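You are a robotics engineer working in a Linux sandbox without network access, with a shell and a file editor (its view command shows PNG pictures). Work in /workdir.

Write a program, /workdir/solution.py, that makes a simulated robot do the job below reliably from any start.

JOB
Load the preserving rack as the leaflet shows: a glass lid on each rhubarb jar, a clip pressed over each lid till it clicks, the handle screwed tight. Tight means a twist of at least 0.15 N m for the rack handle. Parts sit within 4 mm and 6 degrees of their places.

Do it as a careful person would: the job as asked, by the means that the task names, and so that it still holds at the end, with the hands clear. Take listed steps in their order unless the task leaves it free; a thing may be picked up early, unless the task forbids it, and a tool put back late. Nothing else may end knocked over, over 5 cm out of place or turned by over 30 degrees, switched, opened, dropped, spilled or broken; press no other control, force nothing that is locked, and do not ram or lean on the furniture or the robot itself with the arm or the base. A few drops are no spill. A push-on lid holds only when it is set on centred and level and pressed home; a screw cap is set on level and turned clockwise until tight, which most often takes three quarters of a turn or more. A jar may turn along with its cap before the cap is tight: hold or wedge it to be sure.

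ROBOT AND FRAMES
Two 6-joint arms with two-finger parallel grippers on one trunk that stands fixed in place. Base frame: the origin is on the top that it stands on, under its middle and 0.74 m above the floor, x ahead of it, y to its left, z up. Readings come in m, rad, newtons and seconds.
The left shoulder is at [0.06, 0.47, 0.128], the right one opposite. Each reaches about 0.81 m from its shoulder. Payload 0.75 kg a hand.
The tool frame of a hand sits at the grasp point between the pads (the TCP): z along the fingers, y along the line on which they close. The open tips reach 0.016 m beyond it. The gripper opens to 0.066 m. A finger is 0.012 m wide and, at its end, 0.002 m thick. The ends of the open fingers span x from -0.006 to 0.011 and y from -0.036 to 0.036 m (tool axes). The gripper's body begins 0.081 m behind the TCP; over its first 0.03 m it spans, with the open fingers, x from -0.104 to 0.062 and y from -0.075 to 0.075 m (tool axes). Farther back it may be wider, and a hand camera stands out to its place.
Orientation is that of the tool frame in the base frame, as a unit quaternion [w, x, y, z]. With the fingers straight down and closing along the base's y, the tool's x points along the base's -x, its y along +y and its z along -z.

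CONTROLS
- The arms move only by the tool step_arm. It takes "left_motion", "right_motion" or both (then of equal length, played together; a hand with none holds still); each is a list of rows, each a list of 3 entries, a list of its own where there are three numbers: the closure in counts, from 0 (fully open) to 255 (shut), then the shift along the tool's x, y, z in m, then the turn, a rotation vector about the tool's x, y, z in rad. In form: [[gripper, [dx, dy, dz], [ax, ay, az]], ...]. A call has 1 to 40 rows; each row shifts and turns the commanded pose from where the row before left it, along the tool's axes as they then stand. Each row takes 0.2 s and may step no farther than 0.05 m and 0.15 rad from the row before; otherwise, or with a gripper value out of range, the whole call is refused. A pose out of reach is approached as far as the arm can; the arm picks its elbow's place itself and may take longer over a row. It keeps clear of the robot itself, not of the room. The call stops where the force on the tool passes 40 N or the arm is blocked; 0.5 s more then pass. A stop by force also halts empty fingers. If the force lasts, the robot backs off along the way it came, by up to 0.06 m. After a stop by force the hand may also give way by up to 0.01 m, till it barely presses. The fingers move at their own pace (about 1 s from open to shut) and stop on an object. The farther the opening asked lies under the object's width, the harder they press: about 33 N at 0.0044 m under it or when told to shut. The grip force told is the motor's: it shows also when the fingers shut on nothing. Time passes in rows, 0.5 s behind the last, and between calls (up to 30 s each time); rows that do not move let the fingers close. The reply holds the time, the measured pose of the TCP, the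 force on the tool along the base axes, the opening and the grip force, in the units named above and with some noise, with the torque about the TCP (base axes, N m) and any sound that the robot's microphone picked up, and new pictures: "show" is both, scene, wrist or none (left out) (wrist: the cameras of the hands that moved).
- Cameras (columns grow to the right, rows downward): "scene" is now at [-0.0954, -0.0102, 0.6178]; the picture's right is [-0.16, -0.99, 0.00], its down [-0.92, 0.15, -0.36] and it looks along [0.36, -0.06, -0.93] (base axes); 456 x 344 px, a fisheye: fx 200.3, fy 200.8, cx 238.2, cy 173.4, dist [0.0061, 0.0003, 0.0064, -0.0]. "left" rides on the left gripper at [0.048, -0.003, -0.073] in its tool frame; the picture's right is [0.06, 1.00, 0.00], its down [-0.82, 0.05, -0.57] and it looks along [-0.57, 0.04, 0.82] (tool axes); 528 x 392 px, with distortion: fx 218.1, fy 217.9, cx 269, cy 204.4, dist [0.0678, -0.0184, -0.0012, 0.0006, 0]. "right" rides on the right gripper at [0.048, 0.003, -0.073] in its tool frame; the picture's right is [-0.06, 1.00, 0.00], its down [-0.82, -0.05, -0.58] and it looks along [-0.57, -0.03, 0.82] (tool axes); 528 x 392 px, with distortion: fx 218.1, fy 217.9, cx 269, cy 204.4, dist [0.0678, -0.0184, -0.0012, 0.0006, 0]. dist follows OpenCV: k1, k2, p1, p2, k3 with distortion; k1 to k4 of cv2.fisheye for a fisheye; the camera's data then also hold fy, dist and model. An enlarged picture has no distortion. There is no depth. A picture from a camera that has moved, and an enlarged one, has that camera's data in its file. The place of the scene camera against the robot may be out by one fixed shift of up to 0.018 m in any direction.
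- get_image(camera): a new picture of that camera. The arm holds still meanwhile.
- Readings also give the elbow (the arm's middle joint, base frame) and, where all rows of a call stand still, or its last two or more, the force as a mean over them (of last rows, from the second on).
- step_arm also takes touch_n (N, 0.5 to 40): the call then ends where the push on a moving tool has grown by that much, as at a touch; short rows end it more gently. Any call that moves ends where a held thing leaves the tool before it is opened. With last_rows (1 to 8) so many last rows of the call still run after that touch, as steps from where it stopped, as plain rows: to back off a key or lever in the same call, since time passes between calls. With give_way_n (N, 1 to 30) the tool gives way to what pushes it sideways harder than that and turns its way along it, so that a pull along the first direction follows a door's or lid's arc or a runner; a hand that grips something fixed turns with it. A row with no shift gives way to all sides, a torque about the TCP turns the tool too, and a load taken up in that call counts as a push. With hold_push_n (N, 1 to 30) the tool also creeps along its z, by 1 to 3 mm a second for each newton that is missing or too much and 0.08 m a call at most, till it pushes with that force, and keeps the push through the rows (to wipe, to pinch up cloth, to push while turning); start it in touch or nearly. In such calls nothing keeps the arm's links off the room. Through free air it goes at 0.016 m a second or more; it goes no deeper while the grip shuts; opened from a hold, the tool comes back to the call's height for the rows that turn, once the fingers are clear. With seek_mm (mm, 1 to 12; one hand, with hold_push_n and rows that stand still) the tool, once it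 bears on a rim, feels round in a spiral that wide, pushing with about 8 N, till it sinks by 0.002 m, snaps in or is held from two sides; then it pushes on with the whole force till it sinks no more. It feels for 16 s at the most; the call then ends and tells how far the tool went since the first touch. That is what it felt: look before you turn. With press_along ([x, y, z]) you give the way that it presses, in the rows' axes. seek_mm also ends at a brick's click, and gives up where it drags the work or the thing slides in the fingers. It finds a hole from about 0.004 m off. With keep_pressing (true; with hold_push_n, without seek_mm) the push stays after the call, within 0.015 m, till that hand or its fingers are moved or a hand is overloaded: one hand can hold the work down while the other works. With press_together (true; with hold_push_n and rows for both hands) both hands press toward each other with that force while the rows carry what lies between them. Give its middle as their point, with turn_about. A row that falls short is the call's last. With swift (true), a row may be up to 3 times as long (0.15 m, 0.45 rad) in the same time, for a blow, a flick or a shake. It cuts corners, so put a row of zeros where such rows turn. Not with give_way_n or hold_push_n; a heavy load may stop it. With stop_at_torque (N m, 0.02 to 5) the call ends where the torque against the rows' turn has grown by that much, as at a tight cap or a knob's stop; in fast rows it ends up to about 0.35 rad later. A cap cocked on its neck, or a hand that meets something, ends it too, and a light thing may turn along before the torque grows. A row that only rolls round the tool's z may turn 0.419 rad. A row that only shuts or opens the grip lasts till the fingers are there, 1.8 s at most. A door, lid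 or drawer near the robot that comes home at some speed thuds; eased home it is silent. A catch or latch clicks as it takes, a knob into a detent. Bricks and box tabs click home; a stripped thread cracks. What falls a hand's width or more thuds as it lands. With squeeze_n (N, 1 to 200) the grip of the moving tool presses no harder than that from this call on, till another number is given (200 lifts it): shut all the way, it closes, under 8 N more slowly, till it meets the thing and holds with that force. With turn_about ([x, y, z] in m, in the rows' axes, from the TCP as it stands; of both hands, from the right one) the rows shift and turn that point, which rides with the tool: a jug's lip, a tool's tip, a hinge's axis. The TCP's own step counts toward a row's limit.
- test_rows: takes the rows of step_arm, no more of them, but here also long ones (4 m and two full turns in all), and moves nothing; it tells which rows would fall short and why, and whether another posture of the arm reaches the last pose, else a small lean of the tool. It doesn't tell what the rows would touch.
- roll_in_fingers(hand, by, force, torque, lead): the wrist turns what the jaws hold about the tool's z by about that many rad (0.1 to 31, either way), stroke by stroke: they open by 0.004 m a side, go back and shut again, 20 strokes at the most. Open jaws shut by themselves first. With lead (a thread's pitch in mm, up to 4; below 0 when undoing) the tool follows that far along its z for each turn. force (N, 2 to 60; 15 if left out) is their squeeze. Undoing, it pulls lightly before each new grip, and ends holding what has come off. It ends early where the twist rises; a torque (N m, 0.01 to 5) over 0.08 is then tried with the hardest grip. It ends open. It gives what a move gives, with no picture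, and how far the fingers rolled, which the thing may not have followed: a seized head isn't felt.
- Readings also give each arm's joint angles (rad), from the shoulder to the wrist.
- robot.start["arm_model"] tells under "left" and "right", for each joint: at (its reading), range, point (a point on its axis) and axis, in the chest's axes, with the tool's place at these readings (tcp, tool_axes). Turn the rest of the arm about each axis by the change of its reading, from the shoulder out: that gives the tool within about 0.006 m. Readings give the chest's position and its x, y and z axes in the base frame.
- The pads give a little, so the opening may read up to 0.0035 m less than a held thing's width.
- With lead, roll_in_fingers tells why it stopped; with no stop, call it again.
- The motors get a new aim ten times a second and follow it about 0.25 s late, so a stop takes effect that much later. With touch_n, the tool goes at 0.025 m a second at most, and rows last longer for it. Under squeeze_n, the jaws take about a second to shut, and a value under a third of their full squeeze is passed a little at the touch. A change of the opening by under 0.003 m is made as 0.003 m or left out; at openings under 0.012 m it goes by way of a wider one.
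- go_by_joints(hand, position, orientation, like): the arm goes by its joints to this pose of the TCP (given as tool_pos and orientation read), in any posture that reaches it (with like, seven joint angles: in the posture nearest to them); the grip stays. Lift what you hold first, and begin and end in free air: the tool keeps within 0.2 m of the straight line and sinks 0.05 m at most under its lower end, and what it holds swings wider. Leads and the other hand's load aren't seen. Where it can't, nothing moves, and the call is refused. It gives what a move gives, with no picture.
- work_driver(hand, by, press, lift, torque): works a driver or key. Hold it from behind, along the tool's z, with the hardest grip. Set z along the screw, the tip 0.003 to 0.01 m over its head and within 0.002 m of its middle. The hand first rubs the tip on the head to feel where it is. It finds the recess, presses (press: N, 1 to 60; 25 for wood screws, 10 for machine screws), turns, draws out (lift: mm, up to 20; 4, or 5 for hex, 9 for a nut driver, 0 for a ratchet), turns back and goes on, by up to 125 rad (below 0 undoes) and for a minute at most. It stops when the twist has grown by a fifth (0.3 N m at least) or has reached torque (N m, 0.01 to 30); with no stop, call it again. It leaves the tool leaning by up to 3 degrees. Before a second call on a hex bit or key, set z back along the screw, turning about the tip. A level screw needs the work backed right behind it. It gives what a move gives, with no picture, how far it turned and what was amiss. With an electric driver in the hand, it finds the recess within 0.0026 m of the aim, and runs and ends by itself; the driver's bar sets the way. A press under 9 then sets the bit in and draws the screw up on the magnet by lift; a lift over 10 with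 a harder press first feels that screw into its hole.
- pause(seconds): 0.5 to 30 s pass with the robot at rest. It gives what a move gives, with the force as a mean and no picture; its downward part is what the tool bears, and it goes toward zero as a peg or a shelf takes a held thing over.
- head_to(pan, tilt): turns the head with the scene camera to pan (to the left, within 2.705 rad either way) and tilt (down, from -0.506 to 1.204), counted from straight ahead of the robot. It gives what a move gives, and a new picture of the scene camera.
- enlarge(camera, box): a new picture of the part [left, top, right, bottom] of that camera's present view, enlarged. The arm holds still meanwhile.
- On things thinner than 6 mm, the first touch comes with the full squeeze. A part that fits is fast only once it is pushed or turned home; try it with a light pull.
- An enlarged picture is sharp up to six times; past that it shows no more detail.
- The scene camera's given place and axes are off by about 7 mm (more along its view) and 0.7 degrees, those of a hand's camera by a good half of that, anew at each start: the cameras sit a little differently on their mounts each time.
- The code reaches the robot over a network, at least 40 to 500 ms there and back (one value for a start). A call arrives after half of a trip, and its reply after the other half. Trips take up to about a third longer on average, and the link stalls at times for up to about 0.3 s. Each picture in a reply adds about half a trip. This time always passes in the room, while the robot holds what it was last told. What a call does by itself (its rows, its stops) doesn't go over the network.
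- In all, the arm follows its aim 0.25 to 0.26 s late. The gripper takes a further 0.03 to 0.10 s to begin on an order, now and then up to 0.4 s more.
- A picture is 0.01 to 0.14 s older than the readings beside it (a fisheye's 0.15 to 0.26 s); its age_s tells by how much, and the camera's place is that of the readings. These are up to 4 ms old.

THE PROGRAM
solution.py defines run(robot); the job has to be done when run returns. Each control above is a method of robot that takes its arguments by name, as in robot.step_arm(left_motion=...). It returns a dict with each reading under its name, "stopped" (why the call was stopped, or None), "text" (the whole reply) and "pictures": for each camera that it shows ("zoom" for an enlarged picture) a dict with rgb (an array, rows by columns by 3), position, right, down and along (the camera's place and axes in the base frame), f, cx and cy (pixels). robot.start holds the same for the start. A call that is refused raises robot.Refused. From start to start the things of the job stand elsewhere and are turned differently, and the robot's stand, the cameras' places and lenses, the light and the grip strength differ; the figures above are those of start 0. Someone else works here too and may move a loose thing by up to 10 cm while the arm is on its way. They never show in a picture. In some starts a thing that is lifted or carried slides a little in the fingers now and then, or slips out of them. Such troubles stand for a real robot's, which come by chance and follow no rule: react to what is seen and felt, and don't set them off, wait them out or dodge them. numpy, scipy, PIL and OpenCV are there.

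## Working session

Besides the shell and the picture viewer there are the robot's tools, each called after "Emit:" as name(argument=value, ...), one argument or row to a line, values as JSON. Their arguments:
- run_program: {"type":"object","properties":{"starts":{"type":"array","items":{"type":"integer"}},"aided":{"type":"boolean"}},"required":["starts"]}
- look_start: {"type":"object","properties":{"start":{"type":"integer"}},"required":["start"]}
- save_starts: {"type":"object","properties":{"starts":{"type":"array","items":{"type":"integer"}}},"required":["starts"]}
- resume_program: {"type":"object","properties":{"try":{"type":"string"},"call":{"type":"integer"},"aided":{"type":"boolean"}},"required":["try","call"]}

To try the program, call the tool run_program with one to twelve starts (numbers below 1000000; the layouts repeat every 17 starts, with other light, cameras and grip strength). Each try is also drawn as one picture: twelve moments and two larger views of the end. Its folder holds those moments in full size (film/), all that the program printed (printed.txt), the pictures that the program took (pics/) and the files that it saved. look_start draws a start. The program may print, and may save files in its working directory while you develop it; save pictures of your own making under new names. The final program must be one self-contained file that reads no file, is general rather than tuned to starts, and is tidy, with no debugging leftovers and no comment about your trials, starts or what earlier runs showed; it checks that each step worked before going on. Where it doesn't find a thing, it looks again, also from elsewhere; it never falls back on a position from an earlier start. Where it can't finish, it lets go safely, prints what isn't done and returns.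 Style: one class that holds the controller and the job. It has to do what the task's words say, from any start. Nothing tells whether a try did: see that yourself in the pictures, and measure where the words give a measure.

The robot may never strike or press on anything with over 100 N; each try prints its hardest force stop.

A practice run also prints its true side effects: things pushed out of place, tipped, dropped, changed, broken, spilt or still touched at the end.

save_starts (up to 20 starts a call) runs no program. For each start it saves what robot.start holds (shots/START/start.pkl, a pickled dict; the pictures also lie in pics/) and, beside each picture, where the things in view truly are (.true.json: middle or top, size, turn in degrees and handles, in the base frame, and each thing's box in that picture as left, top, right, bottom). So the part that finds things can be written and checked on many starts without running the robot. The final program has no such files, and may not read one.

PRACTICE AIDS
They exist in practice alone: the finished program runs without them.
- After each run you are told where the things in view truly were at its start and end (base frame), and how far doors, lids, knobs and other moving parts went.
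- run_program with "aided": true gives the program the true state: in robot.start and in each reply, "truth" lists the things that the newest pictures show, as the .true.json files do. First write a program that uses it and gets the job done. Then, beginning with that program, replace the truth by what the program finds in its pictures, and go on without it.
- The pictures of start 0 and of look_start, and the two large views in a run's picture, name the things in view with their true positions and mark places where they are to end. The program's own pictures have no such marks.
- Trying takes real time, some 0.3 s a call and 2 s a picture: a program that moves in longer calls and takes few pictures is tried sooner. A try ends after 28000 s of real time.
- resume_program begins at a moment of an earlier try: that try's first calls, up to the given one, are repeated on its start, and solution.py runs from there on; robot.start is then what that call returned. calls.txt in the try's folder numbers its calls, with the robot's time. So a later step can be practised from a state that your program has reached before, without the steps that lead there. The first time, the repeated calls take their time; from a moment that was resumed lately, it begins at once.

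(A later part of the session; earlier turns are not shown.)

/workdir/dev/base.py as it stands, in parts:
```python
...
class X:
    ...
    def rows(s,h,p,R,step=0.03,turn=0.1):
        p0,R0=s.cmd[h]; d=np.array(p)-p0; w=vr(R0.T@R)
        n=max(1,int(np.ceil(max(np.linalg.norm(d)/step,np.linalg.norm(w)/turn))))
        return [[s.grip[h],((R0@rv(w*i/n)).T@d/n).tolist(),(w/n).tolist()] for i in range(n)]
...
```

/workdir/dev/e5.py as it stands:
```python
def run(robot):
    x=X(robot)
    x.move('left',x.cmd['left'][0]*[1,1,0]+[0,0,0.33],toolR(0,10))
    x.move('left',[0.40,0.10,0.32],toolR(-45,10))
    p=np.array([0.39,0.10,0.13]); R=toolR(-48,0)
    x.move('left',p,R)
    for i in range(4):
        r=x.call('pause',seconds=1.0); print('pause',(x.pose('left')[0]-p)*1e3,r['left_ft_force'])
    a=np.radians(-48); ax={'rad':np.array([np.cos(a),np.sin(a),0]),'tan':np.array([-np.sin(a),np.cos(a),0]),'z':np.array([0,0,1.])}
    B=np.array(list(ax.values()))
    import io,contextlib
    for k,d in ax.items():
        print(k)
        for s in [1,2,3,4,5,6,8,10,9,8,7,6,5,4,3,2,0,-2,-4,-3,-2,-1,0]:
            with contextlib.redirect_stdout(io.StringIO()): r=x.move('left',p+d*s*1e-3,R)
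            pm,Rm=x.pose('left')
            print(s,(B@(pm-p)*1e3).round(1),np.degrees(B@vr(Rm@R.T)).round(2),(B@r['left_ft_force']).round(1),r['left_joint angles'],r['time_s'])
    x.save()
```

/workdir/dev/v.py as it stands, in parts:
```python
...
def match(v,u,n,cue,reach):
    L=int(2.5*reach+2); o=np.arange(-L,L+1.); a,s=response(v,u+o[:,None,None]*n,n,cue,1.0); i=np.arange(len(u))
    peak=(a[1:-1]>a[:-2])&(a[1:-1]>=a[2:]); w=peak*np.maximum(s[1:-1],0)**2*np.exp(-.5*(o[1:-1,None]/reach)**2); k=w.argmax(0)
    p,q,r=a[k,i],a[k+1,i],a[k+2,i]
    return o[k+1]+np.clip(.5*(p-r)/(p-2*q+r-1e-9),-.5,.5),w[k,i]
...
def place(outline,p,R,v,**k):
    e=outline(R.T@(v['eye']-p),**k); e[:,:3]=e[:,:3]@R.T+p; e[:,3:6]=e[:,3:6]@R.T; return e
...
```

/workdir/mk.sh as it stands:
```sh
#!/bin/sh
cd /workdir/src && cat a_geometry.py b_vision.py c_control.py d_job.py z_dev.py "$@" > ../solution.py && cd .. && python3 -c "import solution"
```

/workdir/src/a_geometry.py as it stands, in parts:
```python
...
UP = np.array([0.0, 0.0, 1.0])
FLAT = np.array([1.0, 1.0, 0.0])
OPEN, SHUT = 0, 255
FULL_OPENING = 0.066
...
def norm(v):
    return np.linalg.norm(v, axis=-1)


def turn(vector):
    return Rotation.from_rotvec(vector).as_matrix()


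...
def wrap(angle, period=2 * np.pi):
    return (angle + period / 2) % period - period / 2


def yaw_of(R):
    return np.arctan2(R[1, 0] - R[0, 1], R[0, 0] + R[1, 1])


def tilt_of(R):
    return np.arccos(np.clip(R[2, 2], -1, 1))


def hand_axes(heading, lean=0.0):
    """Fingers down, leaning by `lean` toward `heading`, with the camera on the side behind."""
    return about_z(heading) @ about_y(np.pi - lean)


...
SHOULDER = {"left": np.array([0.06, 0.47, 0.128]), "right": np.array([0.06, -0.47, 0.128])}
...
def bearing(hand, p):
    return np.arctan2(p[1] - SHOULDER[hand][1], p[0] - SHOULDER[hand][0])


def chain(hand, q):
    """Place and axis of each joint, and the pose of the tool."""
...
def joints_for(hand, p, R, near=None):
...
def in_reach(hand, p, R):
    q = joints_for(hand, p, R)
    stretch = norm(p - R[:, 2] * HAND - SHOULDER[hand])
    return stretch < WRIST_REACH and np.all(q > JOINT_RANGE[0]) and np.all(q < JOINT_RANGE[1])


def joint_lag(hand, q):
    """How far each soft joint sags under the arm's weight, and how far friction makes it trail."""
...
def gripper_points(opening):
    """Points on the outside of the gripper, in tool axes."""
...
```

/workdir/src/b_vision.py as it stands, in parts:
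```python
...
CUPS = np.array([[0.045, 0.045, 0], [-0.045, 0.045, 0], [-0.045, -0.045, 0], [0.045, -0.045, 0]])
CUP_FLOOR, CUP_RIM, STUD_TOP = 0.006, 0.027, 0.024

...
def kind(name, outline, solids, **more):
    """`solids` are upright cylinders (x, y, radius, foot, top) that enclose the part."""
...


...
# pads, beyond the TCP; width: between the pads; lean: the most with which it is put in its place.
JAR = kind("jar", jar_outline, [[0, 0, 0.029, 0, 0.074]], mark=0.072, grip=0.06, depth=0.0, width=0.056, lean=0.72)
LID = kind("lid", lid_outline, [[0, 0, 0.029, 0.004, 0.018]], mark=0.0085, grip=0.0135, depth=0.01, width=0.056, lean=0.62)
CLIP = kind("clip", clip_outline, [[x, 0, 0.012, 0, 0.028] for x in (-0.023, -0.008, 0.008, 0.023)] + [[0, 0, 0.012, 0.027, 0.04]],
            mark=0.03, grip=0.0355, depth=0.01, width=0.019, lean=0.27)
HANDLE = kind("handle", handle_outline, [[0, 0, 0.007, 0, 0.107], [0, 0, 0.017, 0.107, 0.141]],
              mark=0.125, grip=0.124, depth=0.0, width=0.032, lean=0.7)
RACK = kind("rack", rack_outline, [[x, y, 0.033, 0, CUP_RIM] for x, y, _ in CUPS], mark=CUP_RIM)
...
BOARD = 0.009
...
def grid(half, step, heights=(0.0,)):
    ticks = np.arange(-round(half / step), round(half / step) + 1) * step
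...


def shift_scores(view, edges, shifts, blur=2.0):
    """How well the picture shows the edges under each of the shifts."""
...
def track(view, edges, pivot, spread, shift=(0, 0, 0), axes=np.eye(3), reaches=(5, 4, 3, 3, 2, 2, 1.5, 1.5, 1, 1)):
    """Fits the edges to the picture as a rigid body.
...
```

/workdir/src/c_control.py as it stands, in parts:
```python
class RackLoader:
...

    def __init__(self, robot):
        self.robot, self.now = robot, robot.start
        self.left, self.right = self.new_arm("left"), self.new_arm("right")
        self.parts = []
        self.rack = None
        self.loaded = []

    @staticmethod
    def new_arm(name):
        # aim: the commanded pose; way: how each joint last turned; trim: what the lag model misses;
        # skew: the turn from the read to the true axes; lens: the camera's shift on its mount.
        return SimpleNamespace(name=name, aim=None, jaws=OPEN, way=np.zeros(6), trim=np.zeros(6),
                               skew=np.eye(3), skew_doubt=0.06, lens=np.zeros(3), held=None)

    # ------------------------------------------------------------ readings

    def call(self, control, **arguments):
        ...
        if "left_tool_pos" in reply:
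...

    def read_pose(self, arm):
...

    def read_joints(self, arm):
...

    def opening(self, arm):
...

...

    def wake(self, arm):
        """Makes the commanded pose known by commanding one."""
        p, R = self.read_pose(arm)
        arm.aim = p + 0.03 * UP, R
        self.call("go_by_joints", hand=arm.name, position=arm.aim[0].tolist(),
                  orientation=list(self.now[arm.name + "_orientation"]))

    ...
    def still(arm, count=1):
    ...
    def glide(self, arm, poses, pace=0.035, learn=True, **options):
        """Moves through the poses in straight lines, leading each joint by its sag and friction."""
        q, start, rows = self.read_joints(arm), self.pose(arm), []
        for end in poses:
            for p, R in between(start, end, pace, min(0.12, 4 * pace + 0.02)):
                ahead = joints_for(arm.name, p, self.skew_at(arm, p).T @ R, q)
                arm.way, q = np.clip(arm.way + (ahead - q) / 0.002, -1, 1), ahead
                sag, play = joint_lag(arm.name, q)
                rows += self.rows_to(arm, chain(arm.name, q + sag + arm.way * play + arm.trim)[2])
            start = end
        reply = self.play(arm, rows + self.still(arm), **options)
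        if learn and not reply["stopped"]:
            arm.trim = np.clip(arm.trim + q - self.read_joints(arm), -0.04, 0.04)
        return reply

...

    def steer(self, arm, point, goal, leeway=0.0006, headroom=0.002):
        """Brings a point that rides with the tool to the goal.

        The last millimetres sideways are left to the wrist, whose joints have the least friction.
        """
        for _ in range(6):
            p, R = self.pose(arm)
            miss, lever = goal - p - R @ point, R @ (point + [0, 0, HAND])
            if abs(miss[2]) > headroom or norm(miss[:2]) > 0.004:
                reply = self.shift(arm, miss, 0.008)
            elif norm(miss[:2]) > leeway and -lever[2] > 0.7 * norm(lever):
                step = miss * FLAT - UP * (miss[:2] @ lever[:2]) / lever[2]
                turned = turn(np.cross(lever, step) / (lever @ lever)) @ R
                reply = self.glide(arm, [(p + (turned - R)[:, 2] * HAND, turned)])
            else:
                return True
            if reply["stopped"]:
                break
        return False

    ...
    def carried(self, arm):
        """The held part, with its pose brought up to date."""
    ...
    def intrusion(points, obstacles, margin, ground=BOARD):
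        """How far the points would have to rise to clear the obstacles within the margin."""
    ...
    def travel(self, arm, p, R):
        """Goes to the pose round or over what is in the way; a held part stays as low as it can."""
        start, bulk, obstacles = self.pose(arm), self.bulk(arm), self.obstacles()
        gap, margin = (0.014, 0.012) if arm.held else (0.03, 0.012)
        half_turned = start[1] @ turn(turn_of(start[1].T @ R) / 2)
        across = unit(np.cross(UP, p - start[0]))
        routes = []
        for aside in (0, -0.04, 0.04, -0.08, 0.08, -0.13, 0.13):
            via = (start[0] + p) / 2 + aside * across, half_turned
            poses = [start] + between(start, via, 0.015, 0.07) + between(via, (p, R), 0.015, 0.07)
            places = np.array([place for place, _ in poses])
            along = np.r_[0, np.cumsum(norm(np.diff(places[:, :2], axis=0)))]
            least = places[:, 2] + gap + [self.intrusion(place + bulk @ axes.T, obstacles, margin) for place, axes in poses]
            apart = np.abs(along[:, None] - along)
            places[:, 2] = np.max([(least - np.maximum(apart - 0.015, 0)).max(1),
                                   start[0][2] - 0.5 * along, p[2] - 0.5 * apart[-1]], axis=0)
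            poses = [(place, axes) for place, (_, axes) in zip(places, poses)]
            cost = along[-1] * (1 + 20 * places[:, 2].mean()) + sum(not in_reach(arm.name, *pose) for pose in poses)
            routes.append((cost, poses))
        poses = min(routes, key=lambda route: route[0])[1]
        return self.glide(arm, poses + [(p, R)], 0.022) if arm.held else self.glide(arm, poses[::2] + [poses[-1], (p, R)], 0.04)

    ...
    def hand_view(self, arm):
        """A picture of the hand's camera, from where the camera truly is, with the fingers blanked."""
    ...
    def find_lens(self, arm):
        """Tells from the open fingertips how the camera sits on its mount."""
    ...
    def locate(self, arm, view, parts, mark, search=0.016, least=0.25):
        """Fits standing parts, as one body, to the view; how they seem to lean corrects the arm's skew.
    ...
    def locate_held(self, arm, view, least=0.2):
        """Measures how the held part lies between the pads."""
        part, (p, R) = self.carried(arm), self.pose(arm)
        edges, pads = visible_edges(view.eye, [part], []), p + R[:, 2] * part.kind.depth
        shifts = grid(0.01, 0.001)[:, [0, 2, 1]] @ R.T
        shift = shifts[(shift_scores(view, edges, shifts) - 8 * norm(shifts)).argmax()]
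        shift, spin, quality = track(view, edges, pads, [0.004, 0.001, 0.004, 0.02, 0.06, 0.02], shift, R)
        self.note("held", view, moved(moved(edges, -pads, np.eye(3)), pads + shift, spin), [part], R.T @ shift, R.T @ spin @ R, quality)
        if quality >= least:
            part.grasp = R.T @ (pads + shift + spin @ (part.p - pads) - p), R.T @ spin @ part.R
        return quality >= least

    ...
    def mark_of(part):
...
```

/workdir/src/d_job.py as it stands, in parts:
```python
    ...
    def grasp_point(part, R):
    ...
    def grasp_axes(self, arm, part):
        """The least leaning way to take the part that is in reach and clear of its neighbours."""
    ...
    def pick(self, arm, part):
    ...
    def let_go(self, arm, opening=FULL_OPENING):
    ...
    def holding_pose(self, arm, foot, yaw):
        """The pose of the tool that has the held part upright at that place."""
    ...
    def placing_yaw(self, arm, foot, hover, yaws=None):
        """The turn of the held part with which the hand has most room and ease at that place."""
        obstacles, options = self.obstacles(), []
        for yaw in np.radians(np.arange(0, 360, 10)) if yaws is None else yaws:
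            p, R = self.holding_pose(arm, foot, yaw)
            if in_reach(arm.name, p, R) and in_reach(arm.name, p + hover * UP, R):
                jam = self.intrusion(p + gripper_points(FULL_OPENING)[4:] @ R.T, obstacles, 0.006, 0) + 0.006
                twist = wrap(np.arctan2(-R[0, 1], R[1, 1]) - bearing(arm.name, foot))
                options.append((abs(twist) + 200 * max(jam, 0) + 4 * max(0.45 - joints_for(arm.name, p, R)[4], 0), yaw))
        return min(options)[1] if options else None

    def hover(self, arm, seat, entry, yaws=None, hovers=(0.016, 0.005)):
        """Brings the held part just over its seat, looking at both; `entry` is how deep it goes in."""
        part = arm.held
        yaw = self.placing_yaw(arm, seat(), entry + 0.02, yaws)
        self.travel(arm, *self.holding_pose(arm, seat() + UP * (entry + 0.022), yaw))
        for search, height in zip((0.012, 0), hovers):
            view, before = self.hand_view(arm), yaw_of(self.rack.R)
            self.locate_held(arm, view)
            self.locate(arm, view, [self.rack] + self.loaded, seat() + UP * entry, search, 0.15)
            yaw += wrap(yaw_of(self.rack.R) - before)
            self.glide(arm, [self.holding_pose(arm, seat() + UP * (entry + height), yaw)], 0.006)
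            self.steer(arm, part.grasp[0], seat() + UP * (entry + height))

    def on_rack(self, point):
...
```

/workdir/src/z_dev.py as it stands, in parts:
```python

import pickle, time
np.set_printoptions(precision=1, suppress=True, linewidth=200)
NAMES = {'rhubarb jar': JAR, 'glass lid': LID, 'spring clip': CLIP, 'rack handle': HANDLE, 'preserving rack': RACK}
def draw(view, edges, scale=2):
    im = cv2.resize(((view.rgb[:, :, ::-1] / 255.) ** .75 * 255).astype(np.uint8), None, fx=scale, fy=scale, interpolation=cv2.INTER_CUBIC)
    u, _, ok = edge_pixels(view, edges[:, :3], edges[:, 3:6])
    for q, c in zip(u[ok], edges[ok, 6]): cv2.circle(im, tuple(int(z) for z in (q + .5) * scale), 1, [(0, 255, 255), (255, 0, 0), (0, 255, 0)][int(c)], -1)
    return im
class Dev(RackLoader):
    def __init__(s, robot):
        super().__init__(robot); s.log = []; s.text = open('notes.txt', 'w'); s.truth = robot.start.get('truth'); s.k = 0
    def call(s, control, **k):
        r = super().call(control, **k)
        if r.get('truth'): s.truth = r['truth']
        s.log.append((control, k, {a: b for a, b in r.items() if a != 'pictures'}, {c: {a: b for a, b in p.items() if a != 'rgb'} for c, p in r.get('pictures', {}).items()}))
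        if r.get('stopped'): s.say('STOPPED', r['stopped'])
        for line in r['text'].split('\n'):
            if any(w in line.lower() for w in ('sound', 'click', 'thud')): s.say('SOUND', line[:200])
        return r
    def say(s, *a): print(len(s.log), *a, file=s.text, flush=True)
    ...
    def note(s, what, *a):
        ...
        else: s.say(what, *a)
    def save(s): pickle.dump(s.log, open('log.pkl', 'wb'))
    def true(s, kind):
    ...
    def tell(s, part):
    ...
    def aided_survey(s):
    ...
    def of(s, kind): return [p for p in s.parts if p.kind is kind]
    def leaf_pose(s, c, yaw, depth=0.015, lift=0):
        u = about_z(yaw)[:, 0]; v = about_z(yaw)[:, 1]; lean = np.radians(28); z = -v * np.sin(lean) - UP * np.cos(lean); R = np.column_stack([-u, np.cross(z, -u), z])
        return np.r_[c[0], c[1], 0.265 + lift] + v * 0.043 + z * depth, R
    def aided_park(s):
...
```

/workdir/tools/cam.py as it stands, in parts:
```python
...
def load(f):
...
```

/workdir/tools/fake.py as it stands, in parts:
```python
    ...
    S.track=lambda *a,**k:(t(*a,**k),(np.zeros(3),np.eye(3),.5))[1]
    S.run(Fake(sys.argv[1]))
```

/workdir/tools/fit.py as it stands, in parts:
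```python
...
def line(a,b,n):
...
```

```bash
cd /workdir && cat > tools/jl.py <<'E'
import sys,pickle,numpy as np; sys.path.insert(0,'/workdir'); import solution as S
from scipy.spatial.transform import Rotation
def pose(r,h='left'):
    w,x,y,z=r[h+'_orientation']; return np.array(r[h+'_tool_pos']),Rotation.from_quat([x,y,z,w]).as_matrix()
def series(run,h='left'):
    L=pickle.load(open(run+'/log.pkl','rb')); out=[]; q=None; aim=None
    for i,(c,k,r,p) in enumerate(L):
        if 'left_tool_pos' not in r: continue
        rough=np.delete(r[h+'_joint angles'],2)*([-1,1,1,-1,1,-1] if h=='left' else 1); qm=S.joints_for(h,*pose(r,h),rough)
        if c=='go_by_joints' and k['hand']==h: w,x,y,z=k['orientation']; aim=np.array(k['position']),Rotation.from_quat([x,y,z,w]).as_matrix()
        for g,d,w in k.get(h+'_motion',[]): 
            if aim is not None: aim=aim[0]+aim[1]@d,aim[1]@S.turn(w)
        if r['stopped']: aim=pose(r,h)
        if 'out of reach' in r['text'] or any(x in k for x in('hold_push_n','by')): aim=None
        if aim is not None and q is not None: out.append(dict(i=i+1,q0=q,q=qm,cmd=S.joints_for(h,*aim,qm),n=len(k.get(h+'_motion',[])),t=r['time_s'],open=r[h+'_opening'],F=r[h+'_ft_force']))
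        q=qm
    return out
if __name__=='__main__':
    D=series(sys.argv[1]); last=None
    for d in D[int(sys.argv[2]):int(sys.argv[3])]:
        sag,play=S.joint_lag('left',d['q']); res=(d['cmd']-d['q']-sag)*1e3; dq=(d['q']-d['q0'])*1e3; dc=(d['cmd']-last)*1e3 if last is not None else dq; last=d['cmd']
        print('%3d n%2d %s'%(d['i'],d['n'],'H' if d['open']<.06 else ' '),' | '.join('%6.1f %6.1f %5.1f'%(dc[j],dq[j],res[j]) for j in(1,2,4)),' play %.0f'%(play[1]*1e3))
E
python3 tools/jl.py runs/014_start3 8 85
```

```text
 11 n 6    364.6  364.6  17.6 |  -74.5  -74.5  -7.4 | -378.2 -378.2  -6.6  play 19
 15 n12    430.6  434.3  19.4 | -800.0 -794.8 -12.7 |  432.7  416.9   8.8  play 22
 17 n 4     22.0   19.2  22.4 |   89.2   88.5 -12.0 |  -50.6  -49.8   7.6  play 22
 19 n 3      7.6    0.2  29.9 |   18.7   23.8 -17.1 |  -25.5  -29.0  11.1  play 22
 20 n 5      2.9    0.9  31.8 |   92.1   96.5 -21.5 |  -94.7  -98.4  14.8  play 22
 21 n 2     -3.4    2.3  26.2 |    0.1   -2.8 -18.6 |   -0.8    5.5   8.5  play 22
 22 n 2     -2.2   -1.1  25.1 |    0.0    2.1 -20.6 |   -3.8   -3.8   8.4  play 22
 23 n 1 H   -0.0    1.0  24.0 |   -0.0   -2.2 -18.3 |    0.0    1.2   7.2  play 22
 24 n 4 H  -40.8    0.4 -17.1 |  -63.1  -79.1  -2.3 |   58.4   68.7  -3.0  play 22
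 26 n21 H -553.4 -556.9 -21.9 |  924.9  923.3  -1.1 | -335.3 -344.8   6.4  play 18
 28 n 3 H   44.0    3.3  19.0 |  -29.2  -10.5 -19.7 |  -19.7   -9.7  -3.5  play 18
 29 n 2 H    0.1    2.2  16.9 |   -0.1   -3.4 -16.4 |   -7.4   -9.7  -1.2  play 18
 30 n 2 H   -0.0   -0.0  16.9 |    0.2    0.8 -17.1 |   13.0    5.6   6.3  play 18
 32 n 3 H   13.0   13.3  16.6 |   35.3   14.4   3.7 |  -40.5  -26.7  -7.6  play 18
 33 n 2 H    0.1    1.3  15.4 |   -0.0    4.0  -0.3 |    7.8   -1.9   2.2  play 18
 34 n 2 H   -1.5   -0.0  13.9 |    0.0    0.2  -0.5 |   -4.0    3.0  -4.8  play 18
 35 n 2 H   -0.3   -0.8  14.4 |   -0.1    2.2  -2.8 |   -7.2   -5.2  -6.8  play 18
 36 n 2 H    0.6    1.2  13.9 |   -0.1   -0.7  -2.2 |   -2.4   -8.7  -0.5  play 18
 37 n 2 H    0.9   -1.1  15.7 |    0.1    2.6  -4.7 |   13.7    9.9   3.2  play 18
 38 n 2 H   -0.9    3.3  11.5 |   -0.1   -3.3  -1.4 |  -13.3   -1.9  -8.1  play 18
 39 n 9 H   39.6   26.8  24.5 |   46.0   36.8   7.7 |  -84.0  -69.7 -22.4  play 18
 40 n 1      0.0   10.3  14.4 |    0.0   -0.5   8.1 |   -0.0  -14.1  -8.2  play 18
 41 n 6    -94.7  -60.0 -20.7 |  -97.9  -80.6  -8.7 |  138.7  129.6   1.0  play 18
 43 n16    575.4  528.9  33.7 | -1032.1 -1011.9 -28.6 |  389.0  381.2   9.4  play 22
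 45 n 4    -70.1  -17.7 -18.8 |  195.0  162.6   3.9 | -159.1 -145.7  -4.0  play 22
 47 n 3      5.8   -2.5 -10.5 |   38.3   37.3   4.9 |  -36.5  -33.1  -7.4  play 22
 48 n 2      1.6   -1.9  -7.0 |   -0.2    3.0   1.7 |   -1.7   -4.0  -5.0  play 22
 49 n 5     63.5   25.7  31.0 |   45.4   58.1 -11.1 |  -72.0  -82.8   5.7  play 22
 50 n 2      2.0    4.6  28.3 |  -27.7   -7.5 -31.3 |   18.7   12.7  11.6  play 22
 51 n 2      7.9    3.9  32.3 |  -26.7  -27.6 -30.4 |   18.8   16.5  13.9  play 22
 52 n 2    -42.8    2.6 -13.0 |   29.4    4.7  -5.7 |  -18.8   -4.4  -0.5  play 22
 53 n 2      2.3   -1.8  -8.9 |   -0.3    4.7 -10.7 |    8.4    5.7   2.2  play 22
 54 n 2     -2.0   -0.0 -10.8 |    0.1   -5.9  -4.6 |  -12.7   -9.1  -1.3  play 22
 55 n 1 H    0.0   -2.2  -8.6 |    0.0    1.7  -6.4 |    0.0    4.4  -5.8  play 22
 56 n 4 H  -11.3   -2.6 -17.3 |  -57.9  -30.2 -34.0 |   61.1   40.9  14.3  play 22
 58 n27 H -276.9 -313.1  15.0 |  482.3  465.8 -17.6 | -167.7 -156.9   3.5  play 20
 60 n 3 H  -46.7   -4.0 -27.9 |   46.4   28.8  -0.0 |  -35.5  -32.6   0.6  play 20
 61 n 2 H   -0.1   -5.7 -22.4 |    0.1    8.2  -8.2 |   14.3   13.5   1.3  play 20
 62 n 2 H    0.0   -3.1 -19.3 |   -0.4    4.6 -13.1 |  -21.4  -19.9  -0.0  play 20
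 64 n 3 H   56.9   15.8  22.0 |    9.9    4.8  -8.1 |  -19.0  -20.7   1.7  play 20
 65 n 2 H  -45.1   -0.4 -22.6 |   17.7   13.2  -3.6 |  -12.1  -10.1  -0.4  play 20
 66 n 2 H    0.8   -0.1 -21.8 |   -0.0   -0.1  -3.5 |    5.5    2.5   2.6  play 20
 67 n 2 H   -0.9   -1.4 -21.3 |    0.0    1.4  -4.9 |   -0.9    0.8   0.8  play 20
 68 n 2 H    0.1   -0.4 -20.9 |   -0.1    1.8  -6.7 |   -5.2   -9.0   4.7  play 20
 69 n 2 H    1.3   -1.7 -17.9 |    0.0    1.5  -8.1 |   11.5   10.4   5.7  play 20
 70 n 2 H   -0.6   -0.8 -17.7 |   -0.2    2.1 -10.4 |  -14.1  -14.7   6.4  play 20
 71 n 9 H   68.9   26.3  25.2 |   51.0   32.9   7.6 |  -80.6  -59.0 -15.1  play 20
 72 n 1     -0.0    1.9  23.3 |    0.0    4.7   2.9 |    0.0  -11.6  -3.5  play 20
 73 n 6   -106.4  -56.9 -26.7 |  -71.9  -67.2  -1.5 |  126.6  125.7  -2.5  play 20
 75 n15    228.8  196.7   9.1 | -306.2 -317.3  10.2 | -299.4 -293.0  -6.6  play 22
 77 n 4     79.8   70.7  19.0 |  -30.6  -18.5  -1.9 |  -63.9  -62.7  -7.7  play 22
 79 n 3     41.7   35.9  25.1 |  -36.3  -25.2 -13.0 |   -7.9  -17.3   1.7  play 22
 80 n 2     -2.2    2.9  20.1 |    0.3  -11.8  -0.8 |   -3.4    4.5  -6.2  play 22
 81 n 2      1.4    1.4  20.0 |   -0.3   -2.9   1.8 |   13.2    6.7   0.3  play 22
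 82 n 2     -1.4   -0.6  19.3 |    0.1    1.8   0.0 |    2.8    7.1  -4.1  play 22
 83 n 2     -0.4    0.7  18.2 |    0.2    6.6  -6.3 |  -13.6  -26.4   8.8  play 22
 84 n 2      2.0    1.3  18.8 |   -0.3    5.0 -11.7 |   18.8   16.9  10.6  play 22
 85 n 2     -2.1   -0.4  17.1 |    0.6    0.8 -11.9 |  -18.8   -5.7  -2.5  play 22
 86 n 5     93.4   86.1  25.4 | -106.8 -100.5 -18.2 |   22.1   13.4   6.2  play 23
 87 n 2      4.3    7.4  22.4 |   -3.6  -11.3 -10.5 |   -1.8    7.1  -2.8  play 23
 88 n 1 H   -0.0   -1.0  23.4 |    0.0    2.9 -13.4 |    0.0   -6.3   3.5  play 23
 89 n 4 H  -55.7   -3.4 -29.0 |  -33.1  -25.1 -21.4 |   40.1   38.3   5.3  play 23
 91 n21 H -744.8 -765.3 -20.4 | 1165.7 1143.6   0.0 | -343.8 -342.1   3.2  play 16
 93 n 4 H   46.6    8.2  18.0 |   25.3   26.2  -1.1 |  -19.2  -15.8  -0.3  play 16
 94 n 2 H    2.3    0.2  20.1 |    5.0    7.0  -3.1 |   -6.7   -8.4   1.4  play 16
 96 n 3 H   26.4   27.9  18.8 |    7.1    9.0  -5.1 |  -19.6  -19.2   1.0  play 17
 97 n 2 H   -2.1    1.3  15.5 |    0.1    0.5  -5.6 |   -2.6   -0.9  -0.7  play 17
 98 n 2 H   -1.1    1.1  13.3 |    0.0   -1.0  -4.5 |   -1.1    4.4  -6.3  play 17
 99 n 2 H   -0.2    0.0  13.1 |    0.0    0.2  -4.8 |   -2.4   -3.8  -4.9  play 17
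100 n 9 H   57.6   45.3  25.8 |   37.9   24.8   8.0 |  -83.8  -76.3 -12.6  play 17
101 n 1      0.0    9.8  16.1 |    0.0    2.7   5.2 |    0.0  -13.2   0.6  play 17
102 n 6   -164.3 -134.5 -15.4 |   23.2   19.8   9.1 |  104.4  107.5  -2.3  play 16
104 n15    592.2  565.6  21.8 | -899.2 -882.5  -6.6 |   80.5   80.5  -0.8  play 21
106 n 4    131.8  130.3  24.8 | -162.5 -155.9 -13.2 |   65.5   61.6   2.9  play 22
108 n 3     45.1   45.6  24.9 |  -54.4  -55.3 -12.3 |    6.6    3.2   6.3  play 22
109 n 5     99.5   88.9  36.4 | -117.9  -92.0 -38.1 |   17.8    3.1  21.0  play 23
110 n 2     11.1   11.9  35.7 |  -25.8  -28.8 -35.1 |   14.7   16.9  18.8  play 23
```

```bash
cd /workdir/src && python3 - <<'E'
import re
s=open('c_control.py').read()
s=s.replace('''        # aim: the commanded pose; way: how each joint last turned; trim: what the lag model misses;
        # skew: the turn from the read to the true axes; lens: the camera's shift on its mount.
        return SimpleNamespace(name=name, aim=None, jaws=OPEN, way=np.zeros(6), trim=np.zeros(6),
                               skew=np.eye(3), skew_doubt=0.06, lens=np.zeros(3), held=None)''','''        # aim: the commanded pose; way: how each joint last turned; trim and usual_trim: what the lag
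        # model misses; skew: the turn from the read to the true axes; lens: the camera's shift.
        return SimpleNamespace(name=name, aim=None, aim_known=False, jaws=OPEN, held=None,
                               way=np.zeros(6), trim=np.zeros(6), usual_trim=np.zeros(6),
                               skew=np.eye(3), skew_doubt=0.06, lens=np.zeros(3))''')
a=s.index('    def wake('); b=s.index('    @staticmethod\n    def still')
s=s[:a]+'''    def fix_aim(self, arm):
        """Makes the commanded pose known by commanding one; the hand must be in free air."""
        if not arm.aim_known:
            p, R = self.read_pose(arm)
            arm.aim, arm.aim_known, arm.trim = (p + 0.012 * UP, R), True, arm.usual_trim
            self.call("go_by_joints", hand=arm.name, position=arm.aim[0].tolist(),
                      orientation=list(self.now[arm.name + "_orientation"]))

    def lose_aim(self, arm):
        q = self.read_joints(arm)
        arm.aim, arm.aim_known = chain(arm.name, q + joint_lag(arm.name, q)[0])[2], False

    def play(self, arm, rows, **options):
        for first in range(0, len(rows), 40):
            reply = self.call("step_arm", **{arm.name + "_motion": rows[first:first + 40]}, **options)
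            if "out of reach" in reply["text"]:
                arm.aim_known = False
            if reply["stopped"]:
                arm.aim, arm.aim_known, arm.way = self.read_pose(arm), False, np.zeros(6)
                break
        return reply

'''+s[b:]
s=s.replace('''        q, start, rows = self.read_joints(arm), self.pose(arm), []
''','''        q, start, rows, shoulder_way = self.read_joints(arm), self.pose(arm), [], arm.way[1]
        origin = start[0]
''')
s=s.replace('''                sag, play = joint_lag(arm.name, q)
''','''                if arm.aim_known and (norm(p - origin) > 0.05 or arm.way[1] * shoulder_way < -0.5):
                    arm.trim = arm.usual_trim
                sag, play = joint_lag(arm.name, q)
''')
s=s.replace('''            arm.trim = np.clip(arm.trim + q - self.read_joints(arm), -0.04, 0.04)
''','''            arm.trim = np.clip(arm.trim + q - self.read_joints(arm), -0.05, 0.05)
            if arm.aim_known:
                arm.usual_trim = 0.93 * arm.usual_trim + 0.07 * arm.trim
''')
s=s.replace("leeway=0.0006, headroom=0.002","leeway=0.0009, headroom=0.002")
s=s.replace('''        start, bulk, obstacles = self.pose(arm), self.bulk(arm), self.obstacles()
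''','''        self.fix_aim(arm)
        start, bulk, obstacles = self.pose(arm), self.bulk(arm), self.obstacles()
''')
a=s.index('        shifts = grid(0.01, 0.001)[:, [0, 2, 1]]'); b=s.index('        self.note("held"')
s=s[:a]+'''        spread = [0.004, 0.001, 0.004, 0.02, 0.06, 0.02]
        shift, spin, quality = track(view, edges, pads, spread, axes=R, reaches=(3, 3, 2, 2, 1.5, 1, 1))
        shifts = grid(0.014, 0.001)[:, [0, 2, 1]] @ R.T
        slid = track(view, edges, pads, spread, shifts[shift_scores(view, edges, shifts).argmax()], R)
        if slid[2] > quality + 0.06:
            shift, spin, quality = slid
'''+s[b:]
open('c_control.py','w').write(s)
s=open('b_vision.py').read()
s=s.replace("lean=0.72","lean=0.36").replace("lean=0.62","lean=0.36").replace("lean=0.27","lean=0.22").replace("lean=0.7)","lean=0.9)").replace("0.006, 0.027, 0.024","0.007, 0.027, 0.024")
open('b_vision.py','w').write(s)
s=open('d_job.py').read()
s+='''    def lower(self, arm, z):
        """Lowers the held part to that height, or as far as it will go; returns what is missing."""
        for _ in range(3):
            missing = self.carried(arm).p[2] - z
            if missing < 0.0008:
                break
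            self.shift(arm, -UP * (missing - 0.002 if missing > 0.006 else missing + 0.0005), 0.004, learn=missing > 0.006)
            if missing - (self.carried(arm).p[2] - z) < 0.0004:
                break
        return self.carried(arm).p[2] - z

    def rest(self, arm):
        self.travel(arm, SHOULDER[arm.name] * FLAT + [0.3, -0.06 if arm is self.left else 0.0, 0.24], hand_axes(0))

    def bring_near(self, part):
        """Moves a part that is too far for the left hand's upright grasp to a nearer, vacated place."""
        arm = min((self.left, self.right), key=lambda arm: self.grasp_axes(arm, part)[0])
        if arm is self.right:
            self.rest(self.left)
        if not self.pick(arm, part):
            return False
        spot = min((p for p in self.vacated if norm(p - part.p) < 0.3), key=lambda p: norm(p - SHOULDER["left"]))
        yaws = [bearing("left", spot) + side * np.pi / 2 for side in (-1, 1)] if part.kind is CLIP else None
        self.travel(arm, *self.holding_pose(arm, spot + 0.016 * UP, self.placing_yaw(arm, spot, 0.016, yaws)))
        self.locate_held(arm, self.hand_view(arm))
        self.note("down", self.lower(arm, spot[2] - 0.002))
        self.let_go(arm)
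        if arm is self.right:
            self.rest(arm)
        return True

    def take(self, part):
        if self.grasp_axes(self.left, part)[0] > part.kind.lean and not self.bring_near(part):
            return False
        stood = part.p * FLAT + BOARD * UP
        self.vacated.append(stood)
        return self.pick(self.left, part)

'''
open('d_job.py','w').write(s)
s=open('c_control.py').read()
s=s.replace("        self.loaded = []\n","        self.loaded = []\n        self.vacated = []\n")
open('c_control.py','w').write(s)
s=open('z_dev.py').read()
s=s.replace("        if r.get('stopped'): s.say","        s.snaps.append(pickle.dumps({k: v for k, v in s.__dict__.items() if k not in ('robot', 'now', 'log', 'text', 'snaps', 'truth')}))\n        if r.get('stopped'): s.say")
s=s.replace("s.log = [];","s.log = []; s.snaps = [];")
s=s.replace("""            if any(w in line.lower() for w in ('sound', 'click', 'thud')): s.say('SOUND', line[:200])""","""            if not re.match(r'(left|right)_|time_s|chest|head pan|(left|right) joints allow|taken', line): s.say('TEXT', line[:400])""")
s=s.replace("import pickle, time","import pickle, time, re, base64, zlib")
s=s.replace("    def save(s): pickle.dump(s.log, open('log.pkl', 'wb'))","    def save(s): pickle.dump(s.log, open('log.pkl', 'wb')); pickle.dump(s.marks, open('marks.pkl', 'wb'))\n    def mark(s, name):\n        s.say('MARK', name); s.marks[name] = (len(s.log), dumps({k: v for k, v in s.__dict__.items() if k not in ('robot', 'now', 'log', 'text', 'marks', 'truth')}))\n    def restore(s, blob): s.__dict__.update(loads(blob))")
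s=s.replace("        s.snaps.append(pickle.dumps({k: v for k, v in s.__dict__.items() if k not in ('robot', 'now', 'log', 'text', 'snaps', 'truth')}))\n","").replace("s.snaps = [];","s.marks = {};")
s=s.replace("def draw(view","""import io
KINDS = {k.name: k for k in list(globals().values()) if isinstance(k, SimpleNamespace) and hasattr(k, 'solids')}
def dumps(o):
    f = io.BytesIO(); P = type('P', (pickle.Pickler,), {'persistent_id': lambda s, x: x.name if isinstance(x, SimpleNamespace) and hasattr(x, 'solids') else None}); P(f).dump(o); return base64.b64encode(zlib.compress(f.getvalue())).decode()
def loads(b): return type('U', (pickle.Unpickler,), {'persistent_load': lambda s, n: KINDS[n]})(io.BytesIO(zlib.decompress(base64.b64decode(b)))).load()
def draw(view""")
s=s.replace("R = np.column_stack([-u, np.cross(z, -u), z])","R = np.column_stack([u, np.cross(z, u), z])")
open('z_dev.py','w').write(s)
E
cat > t2.py <<'E'
def run(robot):
    s = Dev(robot); a = s.left
    try:
        s.aided_survey()
        for arm in (s.left, s.right): s.fix_aim(arm); s.say('lens', s.find_lens(arm), arm.lens * 1e3)
        s.aided_park(); s.fix_aim(a)
        s.glide(a, [(s.rack.p + UP * 0.13, hand_axes(bearing('left', s.rack.p), 0.1))])
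        s.say('lens', s.find_lens(a), a.lens * 1e3)
        s.locate(a, s.hand_view(a), [s.rack], s.mark_of(s.rack), 0.03); s.locate(a, s.hand_view(a), [s.rack], s.mark_of(s.rack), 0.006); s.tell(s.rack)
        near = lambda p: norm(p.p - SHOULDER['left'])
        cups = sorted(CUPS, key=lambda c: -s.on_rack(c)[1]); jars = sorted(s.of(JAR), key=near)
        for jar, cup in zip(jars, cups):
            if not s.take(jar): s.say('pick failed'); return
            seat = lambda: s.on_rack(cup + UP * CUP_FLOOR)
            s.hover(a, seat, CUP_RIM - CUP_FLOOR); s.tell(s.carried(a)); s.tell(s.rack)
            s.lower(a, seat()[2] + 0.001); s.say('seated', (s.carried(a).p - seat()) * 1e3)
            s.let_go(a); v = s.hand_view(a)
            s.locate(a, v, [s.rack] + s.loaded, seat(), 0); s.locate(a, v, [jar], s.mark_of(jar), 0.006); s.say('in cup', (jar.p - seat()) * 1e3); s.tell(jar); s.loaded.append(jar)
        s.mark('lids')
        lids = sorted(s.of(LID), key=near)
        for lid, jar in zip(lids, jars[::-1]):
            if not s.take(lid): s.say('pick failed'); return
            seat = lambda: jar.p + UP * 0.069
            s.hover(a, seat, 0.006); s.tell(s.carried(a)); s.tell(jar)
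            s.lower(a, seat()[2] - 0.001); s.say('seated', (s.carried(a).p - seat()) * 1e3)
            s.let_go(a); v = s.hand_view(a)
            s.locate(a, v, [s.rack] + s.loaded, seat(), 0); s.locate(a, v, [lid], s.mark_of(lid), 0.006); s.say('on jar', (lid.p - seat()) * 1e3); s.tell(lid); s.loaded.append(lid)
        s.mark('clips')
        for k, (clip, jar, lid) in enumerate(zip(sorted(s.of(CLIP), key=near), jars[::-1], lids)):
            if not s.take(clip): s.say('pick failed'); return
            seat = lambda: lid.p + UP * (0.018 - 0.026)
            s.hover(a, seat, 0.026, yaw_of(s.rack.R) + np.array([0, np.pi])); s.tell(s.carried(a)); s.tell(jar)
            s.lower(a, seat()[2] + 0.003); s.say('seated', (s.carried(a).p - seat()) * 1e3); s.hand_view(a); s.tell(clip); s.mark('press%d' % k)
            if k % 2:
                for i in range(7):
                    r = s.shift(a, -UP * (0.004 + 0.003 * i), 0.004, learn=False); s.say('press', (s.carried(a).p - seat()) * 1e3, s.opening(a))
                    if 'click' in r['text'] or r['stopped']: break
            else:
                for f in (8, 16, 28):
                    r = s.play(a, s.still(a, 10), hold_push_n=f, press_along=(s.pose(a)[1].T @ -UP).tolist()); s.say('push', f, (s.carried(a).p - seat()) * 1e3, r['left_ft_force'])
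                    if 'click' in r['text'] or r['stopped']: break
                s.lose_aim(a)
            s.hand_view(a); s.tell(clip)
            s.let_go(a, 0.036); v = s.hand_view(a); s.locate(a, v, [s.rack] + s.loaded, seat(), 0); s.locate(a, v, [clip], s.mark_of(clip), 0.006); s.say('clip', (clip.p - seat()) * 1e3); s.tell(clip); s.tell(lid); s.loaded.append(clip)
        s.mark('handle'); h = s.of(HANDLE)[0]
        R = s.grasp_axes(a, h)[1]; s.say('handle lean', np.degrees(np.arccos(-R[2, 2])))
        for back in (0.09, 0.05):
            s.travel(a, s.grasp_point(h, R) - R[:, 2] * back, R); s.locate(a, s.hand_view(a), [h], s.mark_of(h), 0.02); s.tell(h)
        s.mark('handle2')
    finally: s.save()
E
../mk.sh t2.py && cd .. && python3 - <<'E'
import sys,json,numpy as np,solution as S,glob
np.set_printoptions(precision=2,suppress=True)
d=np.radians
for n in (0,3,4,9,28,31):
    L=[t for t in json.load(open(f'shots/{n}/pics/000_scene.true.json'))['things'] if 'leaflet' in t['name']][0]
    print(n,L['centre'],L['yaw'],S.joints_for('left',*S.Dev.leaf_pose(None,L['centre'],d(L['yaw']))),S.joints_for('left',*S.Dev.leaf_pose(None,L['centre'],d(L['yaw']),-.05)))
for c,y in[((0.19,0.29),45),((.16,.25),15),((0,.205),5),((-.14,.18),12),((-.21,.14),30)]: print(S.joints_for('left',*S.Dev.leaf_pose(None,c,d(y),lift=.035)))
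E
sed -i 's/s.r\[h+._opening.\]=.0555 if g==255/s.r[h+"_opening"]=s.width if g==255/' tools/fake.py; sed -i "s/    S.run(Fake(sys.argv\[1\]))/    F=Fake(sys.argv[1]); F.width=.003; pk=S.RackLoader.pick; jl=S.joint_lag; S.joint_lag=lambda h,q:(np.zeros(6),np.zeros(6))\n    def pick(s,arm,part): F.width=part.kind.width; return pk(s,arm,part)\n    S.RackLoader.pick=pick; S.run(F)/" tools/fake.py; time python3 tools/fake.py 3; grep -E "grip|fail|lean" /tmp/fake/notes.txt | tail -22
```

```text
0 [0.14, 0.256, 0.133] 48.0 [-1.7  -0.78  2.2   0.4   1.44  0.61] [-1.92 -0.78  2.    0.46  1.71  0.49]
3 [0.257, 0.342, 0.133] 37.0 [-0.2  -0.8   2.21 -0.32  1.37  2.3 ] [-0.   -0.82  2.02 -0.38  1.63  2.41]
4 [0.183, 0.263, 0.133] 43.0 [-1.27 -0.82  2.22  0.21  1.3   1.11] [-1.42 -0.85  2.03  0.27  1.55  1.02]
9 [0.223, 0.294, 0.133] 54.0 [-1.04 -0.82  2.22  0.2   1.3   1.15] [-1.18 -0.86  2.03  0.25  1.55  1.06]
28 [0.196, 0.294, 0.133] 40.0 [-0.97 -0.91  2.25  0.05  1.31  1.47] [-1.02 -0.94  2.05  0.07  1.54  1.44]
31 [0.28, 0.356, 0.133] 42.0 [-0.13 -0.76  2.19 -0.32  1.34  2.29] [ 0.04 -0.78  2.   -0.37  1.59  2.38]
[-1.16 -0.86  2.11  0.18  1.43  1.21]
[-0.96 -0.8   2.09 -0.16  1.39  1.91]
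[-2.05 -0.67  2.03  0.26  1.37  1.  ]
[-2.52 -0.26  1.73  0.45  1.47  0.41]
[-2.57  0.15  1.27  0.49  1.69  0.12]
7 leaflet grip 0.003
23 grip jar 0.056 [-0.  0.  0.] 2.4999999999998073
42 grip jar 0.056 [ 0. -0.  0.] 7.4999999999999645
62 grip jar 0.056 [ 0. -0.  0.] 0.0
78 grip jar 0.056 [-0.  0. -0.] 2.499999999999661
98 grip jar 0.056 [-0. -0.  0.] 0.0
114 grip jar 0.056 [-0.  0. -0.] 2.4999999999998073
133 grip lid 0.056 [-0.  0.  0.] nan
152 grip lid 0.056 [-0.  0. -0.] nan
171 grip lid 0.056 [ 0. -0.  0.] 12.499999999999943
190 grip lid 0.056 [ 0.  0. -0.] 19.999999999999936
210 grip clip 0.019 [-0.  0. -0.] 4.999999999999992
237 grip clip 0.019 [ 0.  0. -0.] 19.999999999999936
253 grip clip 0.019 [-0.  0. -0.] 0.0
283 grip clip 0.019 [ 0. -0. -0.] 39.999999999999915/workdir/solution.py:755: RuntimeWarning: invalid value encountered in arccos
  self.note("grip", kind.name, round(self.opening(arm), 4), (p + R @ pads - goal) * 1000, np.degrees(np.arccos(-R[2, 2])))
AttributeError: 'NoneType' object has no attribute 'cos'

The above exception was the direct cause of the following exception:

Traceback (most recent call last):
  File "/workdir/tools/fake.py", line 38, in <module>
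    S.RackLoader.pick=pick; S.run(F)
                            ~~~~~^^^
  File "/workdir/solution.py", line 936, in run
    if not s.take(clip): s.say('pick failed'); return
           ~~~~~~^^^^^^
  File "/workdir/solution.py", line 838, in take
    if self.grasp_axes(self.left, part)[0] > part.kind.lean and not self.bring_near(part):
                                                                    ~~~~~~~~~~~~~~~^^^^^^
  File "/workdir/solution.py", line 829, in bring_near
    self.travel(arm, *self.holding_pose(arm, spot + 0.016 * UP, self.placing_yaw(arm, spot, 0.016, yaws)))
                      ~~~~~~~~~~~~~~~~~^^^^^^^^^^^^^^^^^^^^^^^^^^^^^^^^^^^^^^^^^^^^^^^^^^^^^^^^^^^^^^^^^^
  File "/workdir/solution.py", line 776, in holding_pose
    R = about_z(yaw) @ R.T
        ~~~~~~~^^^^^
  File "/workdir/solution.py", line 42, in about_z
    c, s = np.cos(angle), np.sin(angle)
           ~~~~~~^^^^^^^
TypeError: loop of ufunc does not support argument 0 of type NoneType which has no callable cos method

real	0m16.122s
user	0m15.396s
sys	0m1.064s
```

```bash
cd /workdir/src && python3 - <<'E'
s=open('d_job.py').read()
a=s.index("            if in_reach(arm.name, p, R) and in_reach(arm.name, p + hover"); b=s.index("    def hover(")
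s=s[:a]+'''            jam = self.intrusion(p + gripper_points(FULL_OPENING)[4:] @ R.T, obstacles, 0.006, 0) + 0.006
            twist = wrap(np.arctan2(-R[0, 1], R[1, 1]) - bearing(arm.name, foot))
            wrist_straight = max(0.45 - joints_for(arm.name, p, R)[4], 0)
            far = sum(not in_reach(arm.name, p + height * UP, R) for height in (0, hover))
            options.append((abs(twist) + 200 * max(jam, 0) + 4 * wrist_straight + 10 * far, yaw))
        return min(options)[1]

'''+s[b:]
s=s.replace('''        yaws = [bearing("left", spot) + side * np.pi / 2 for side in (-1, 1)] if part.kind is CLIP else None
''','').replace("self.placing_yaw(arm, spot, 0.016, yaws)","self.placing_yaw(arm, spot, 0.016)").replace("np.degrees(np.arccos(-R[2, 2])))","np.degrees(tilt_of(-R)).round())")
open('d_job.py','w').write(s)
E
../mk.sh t2.py && cd .. && python3 tools/fake.py 3; grep -E "grip|fail|lean" /tmp/fake/notes.txt | tail -6
```

```text
253 grip clip 0.019 [0. 0. 0.] 0.0
283 grip clip 0.019 [ 0. -0. -0.] 40.0
299 grip clip 0.019 [ 0.  0. -0.] 0.0
326 grip clip 0.019 [-0. -0.  0.] 52.0
342 grip clip 0.019 [ 0. -0. -0.] 0.0
364 handle lean 22.500000000000004
```

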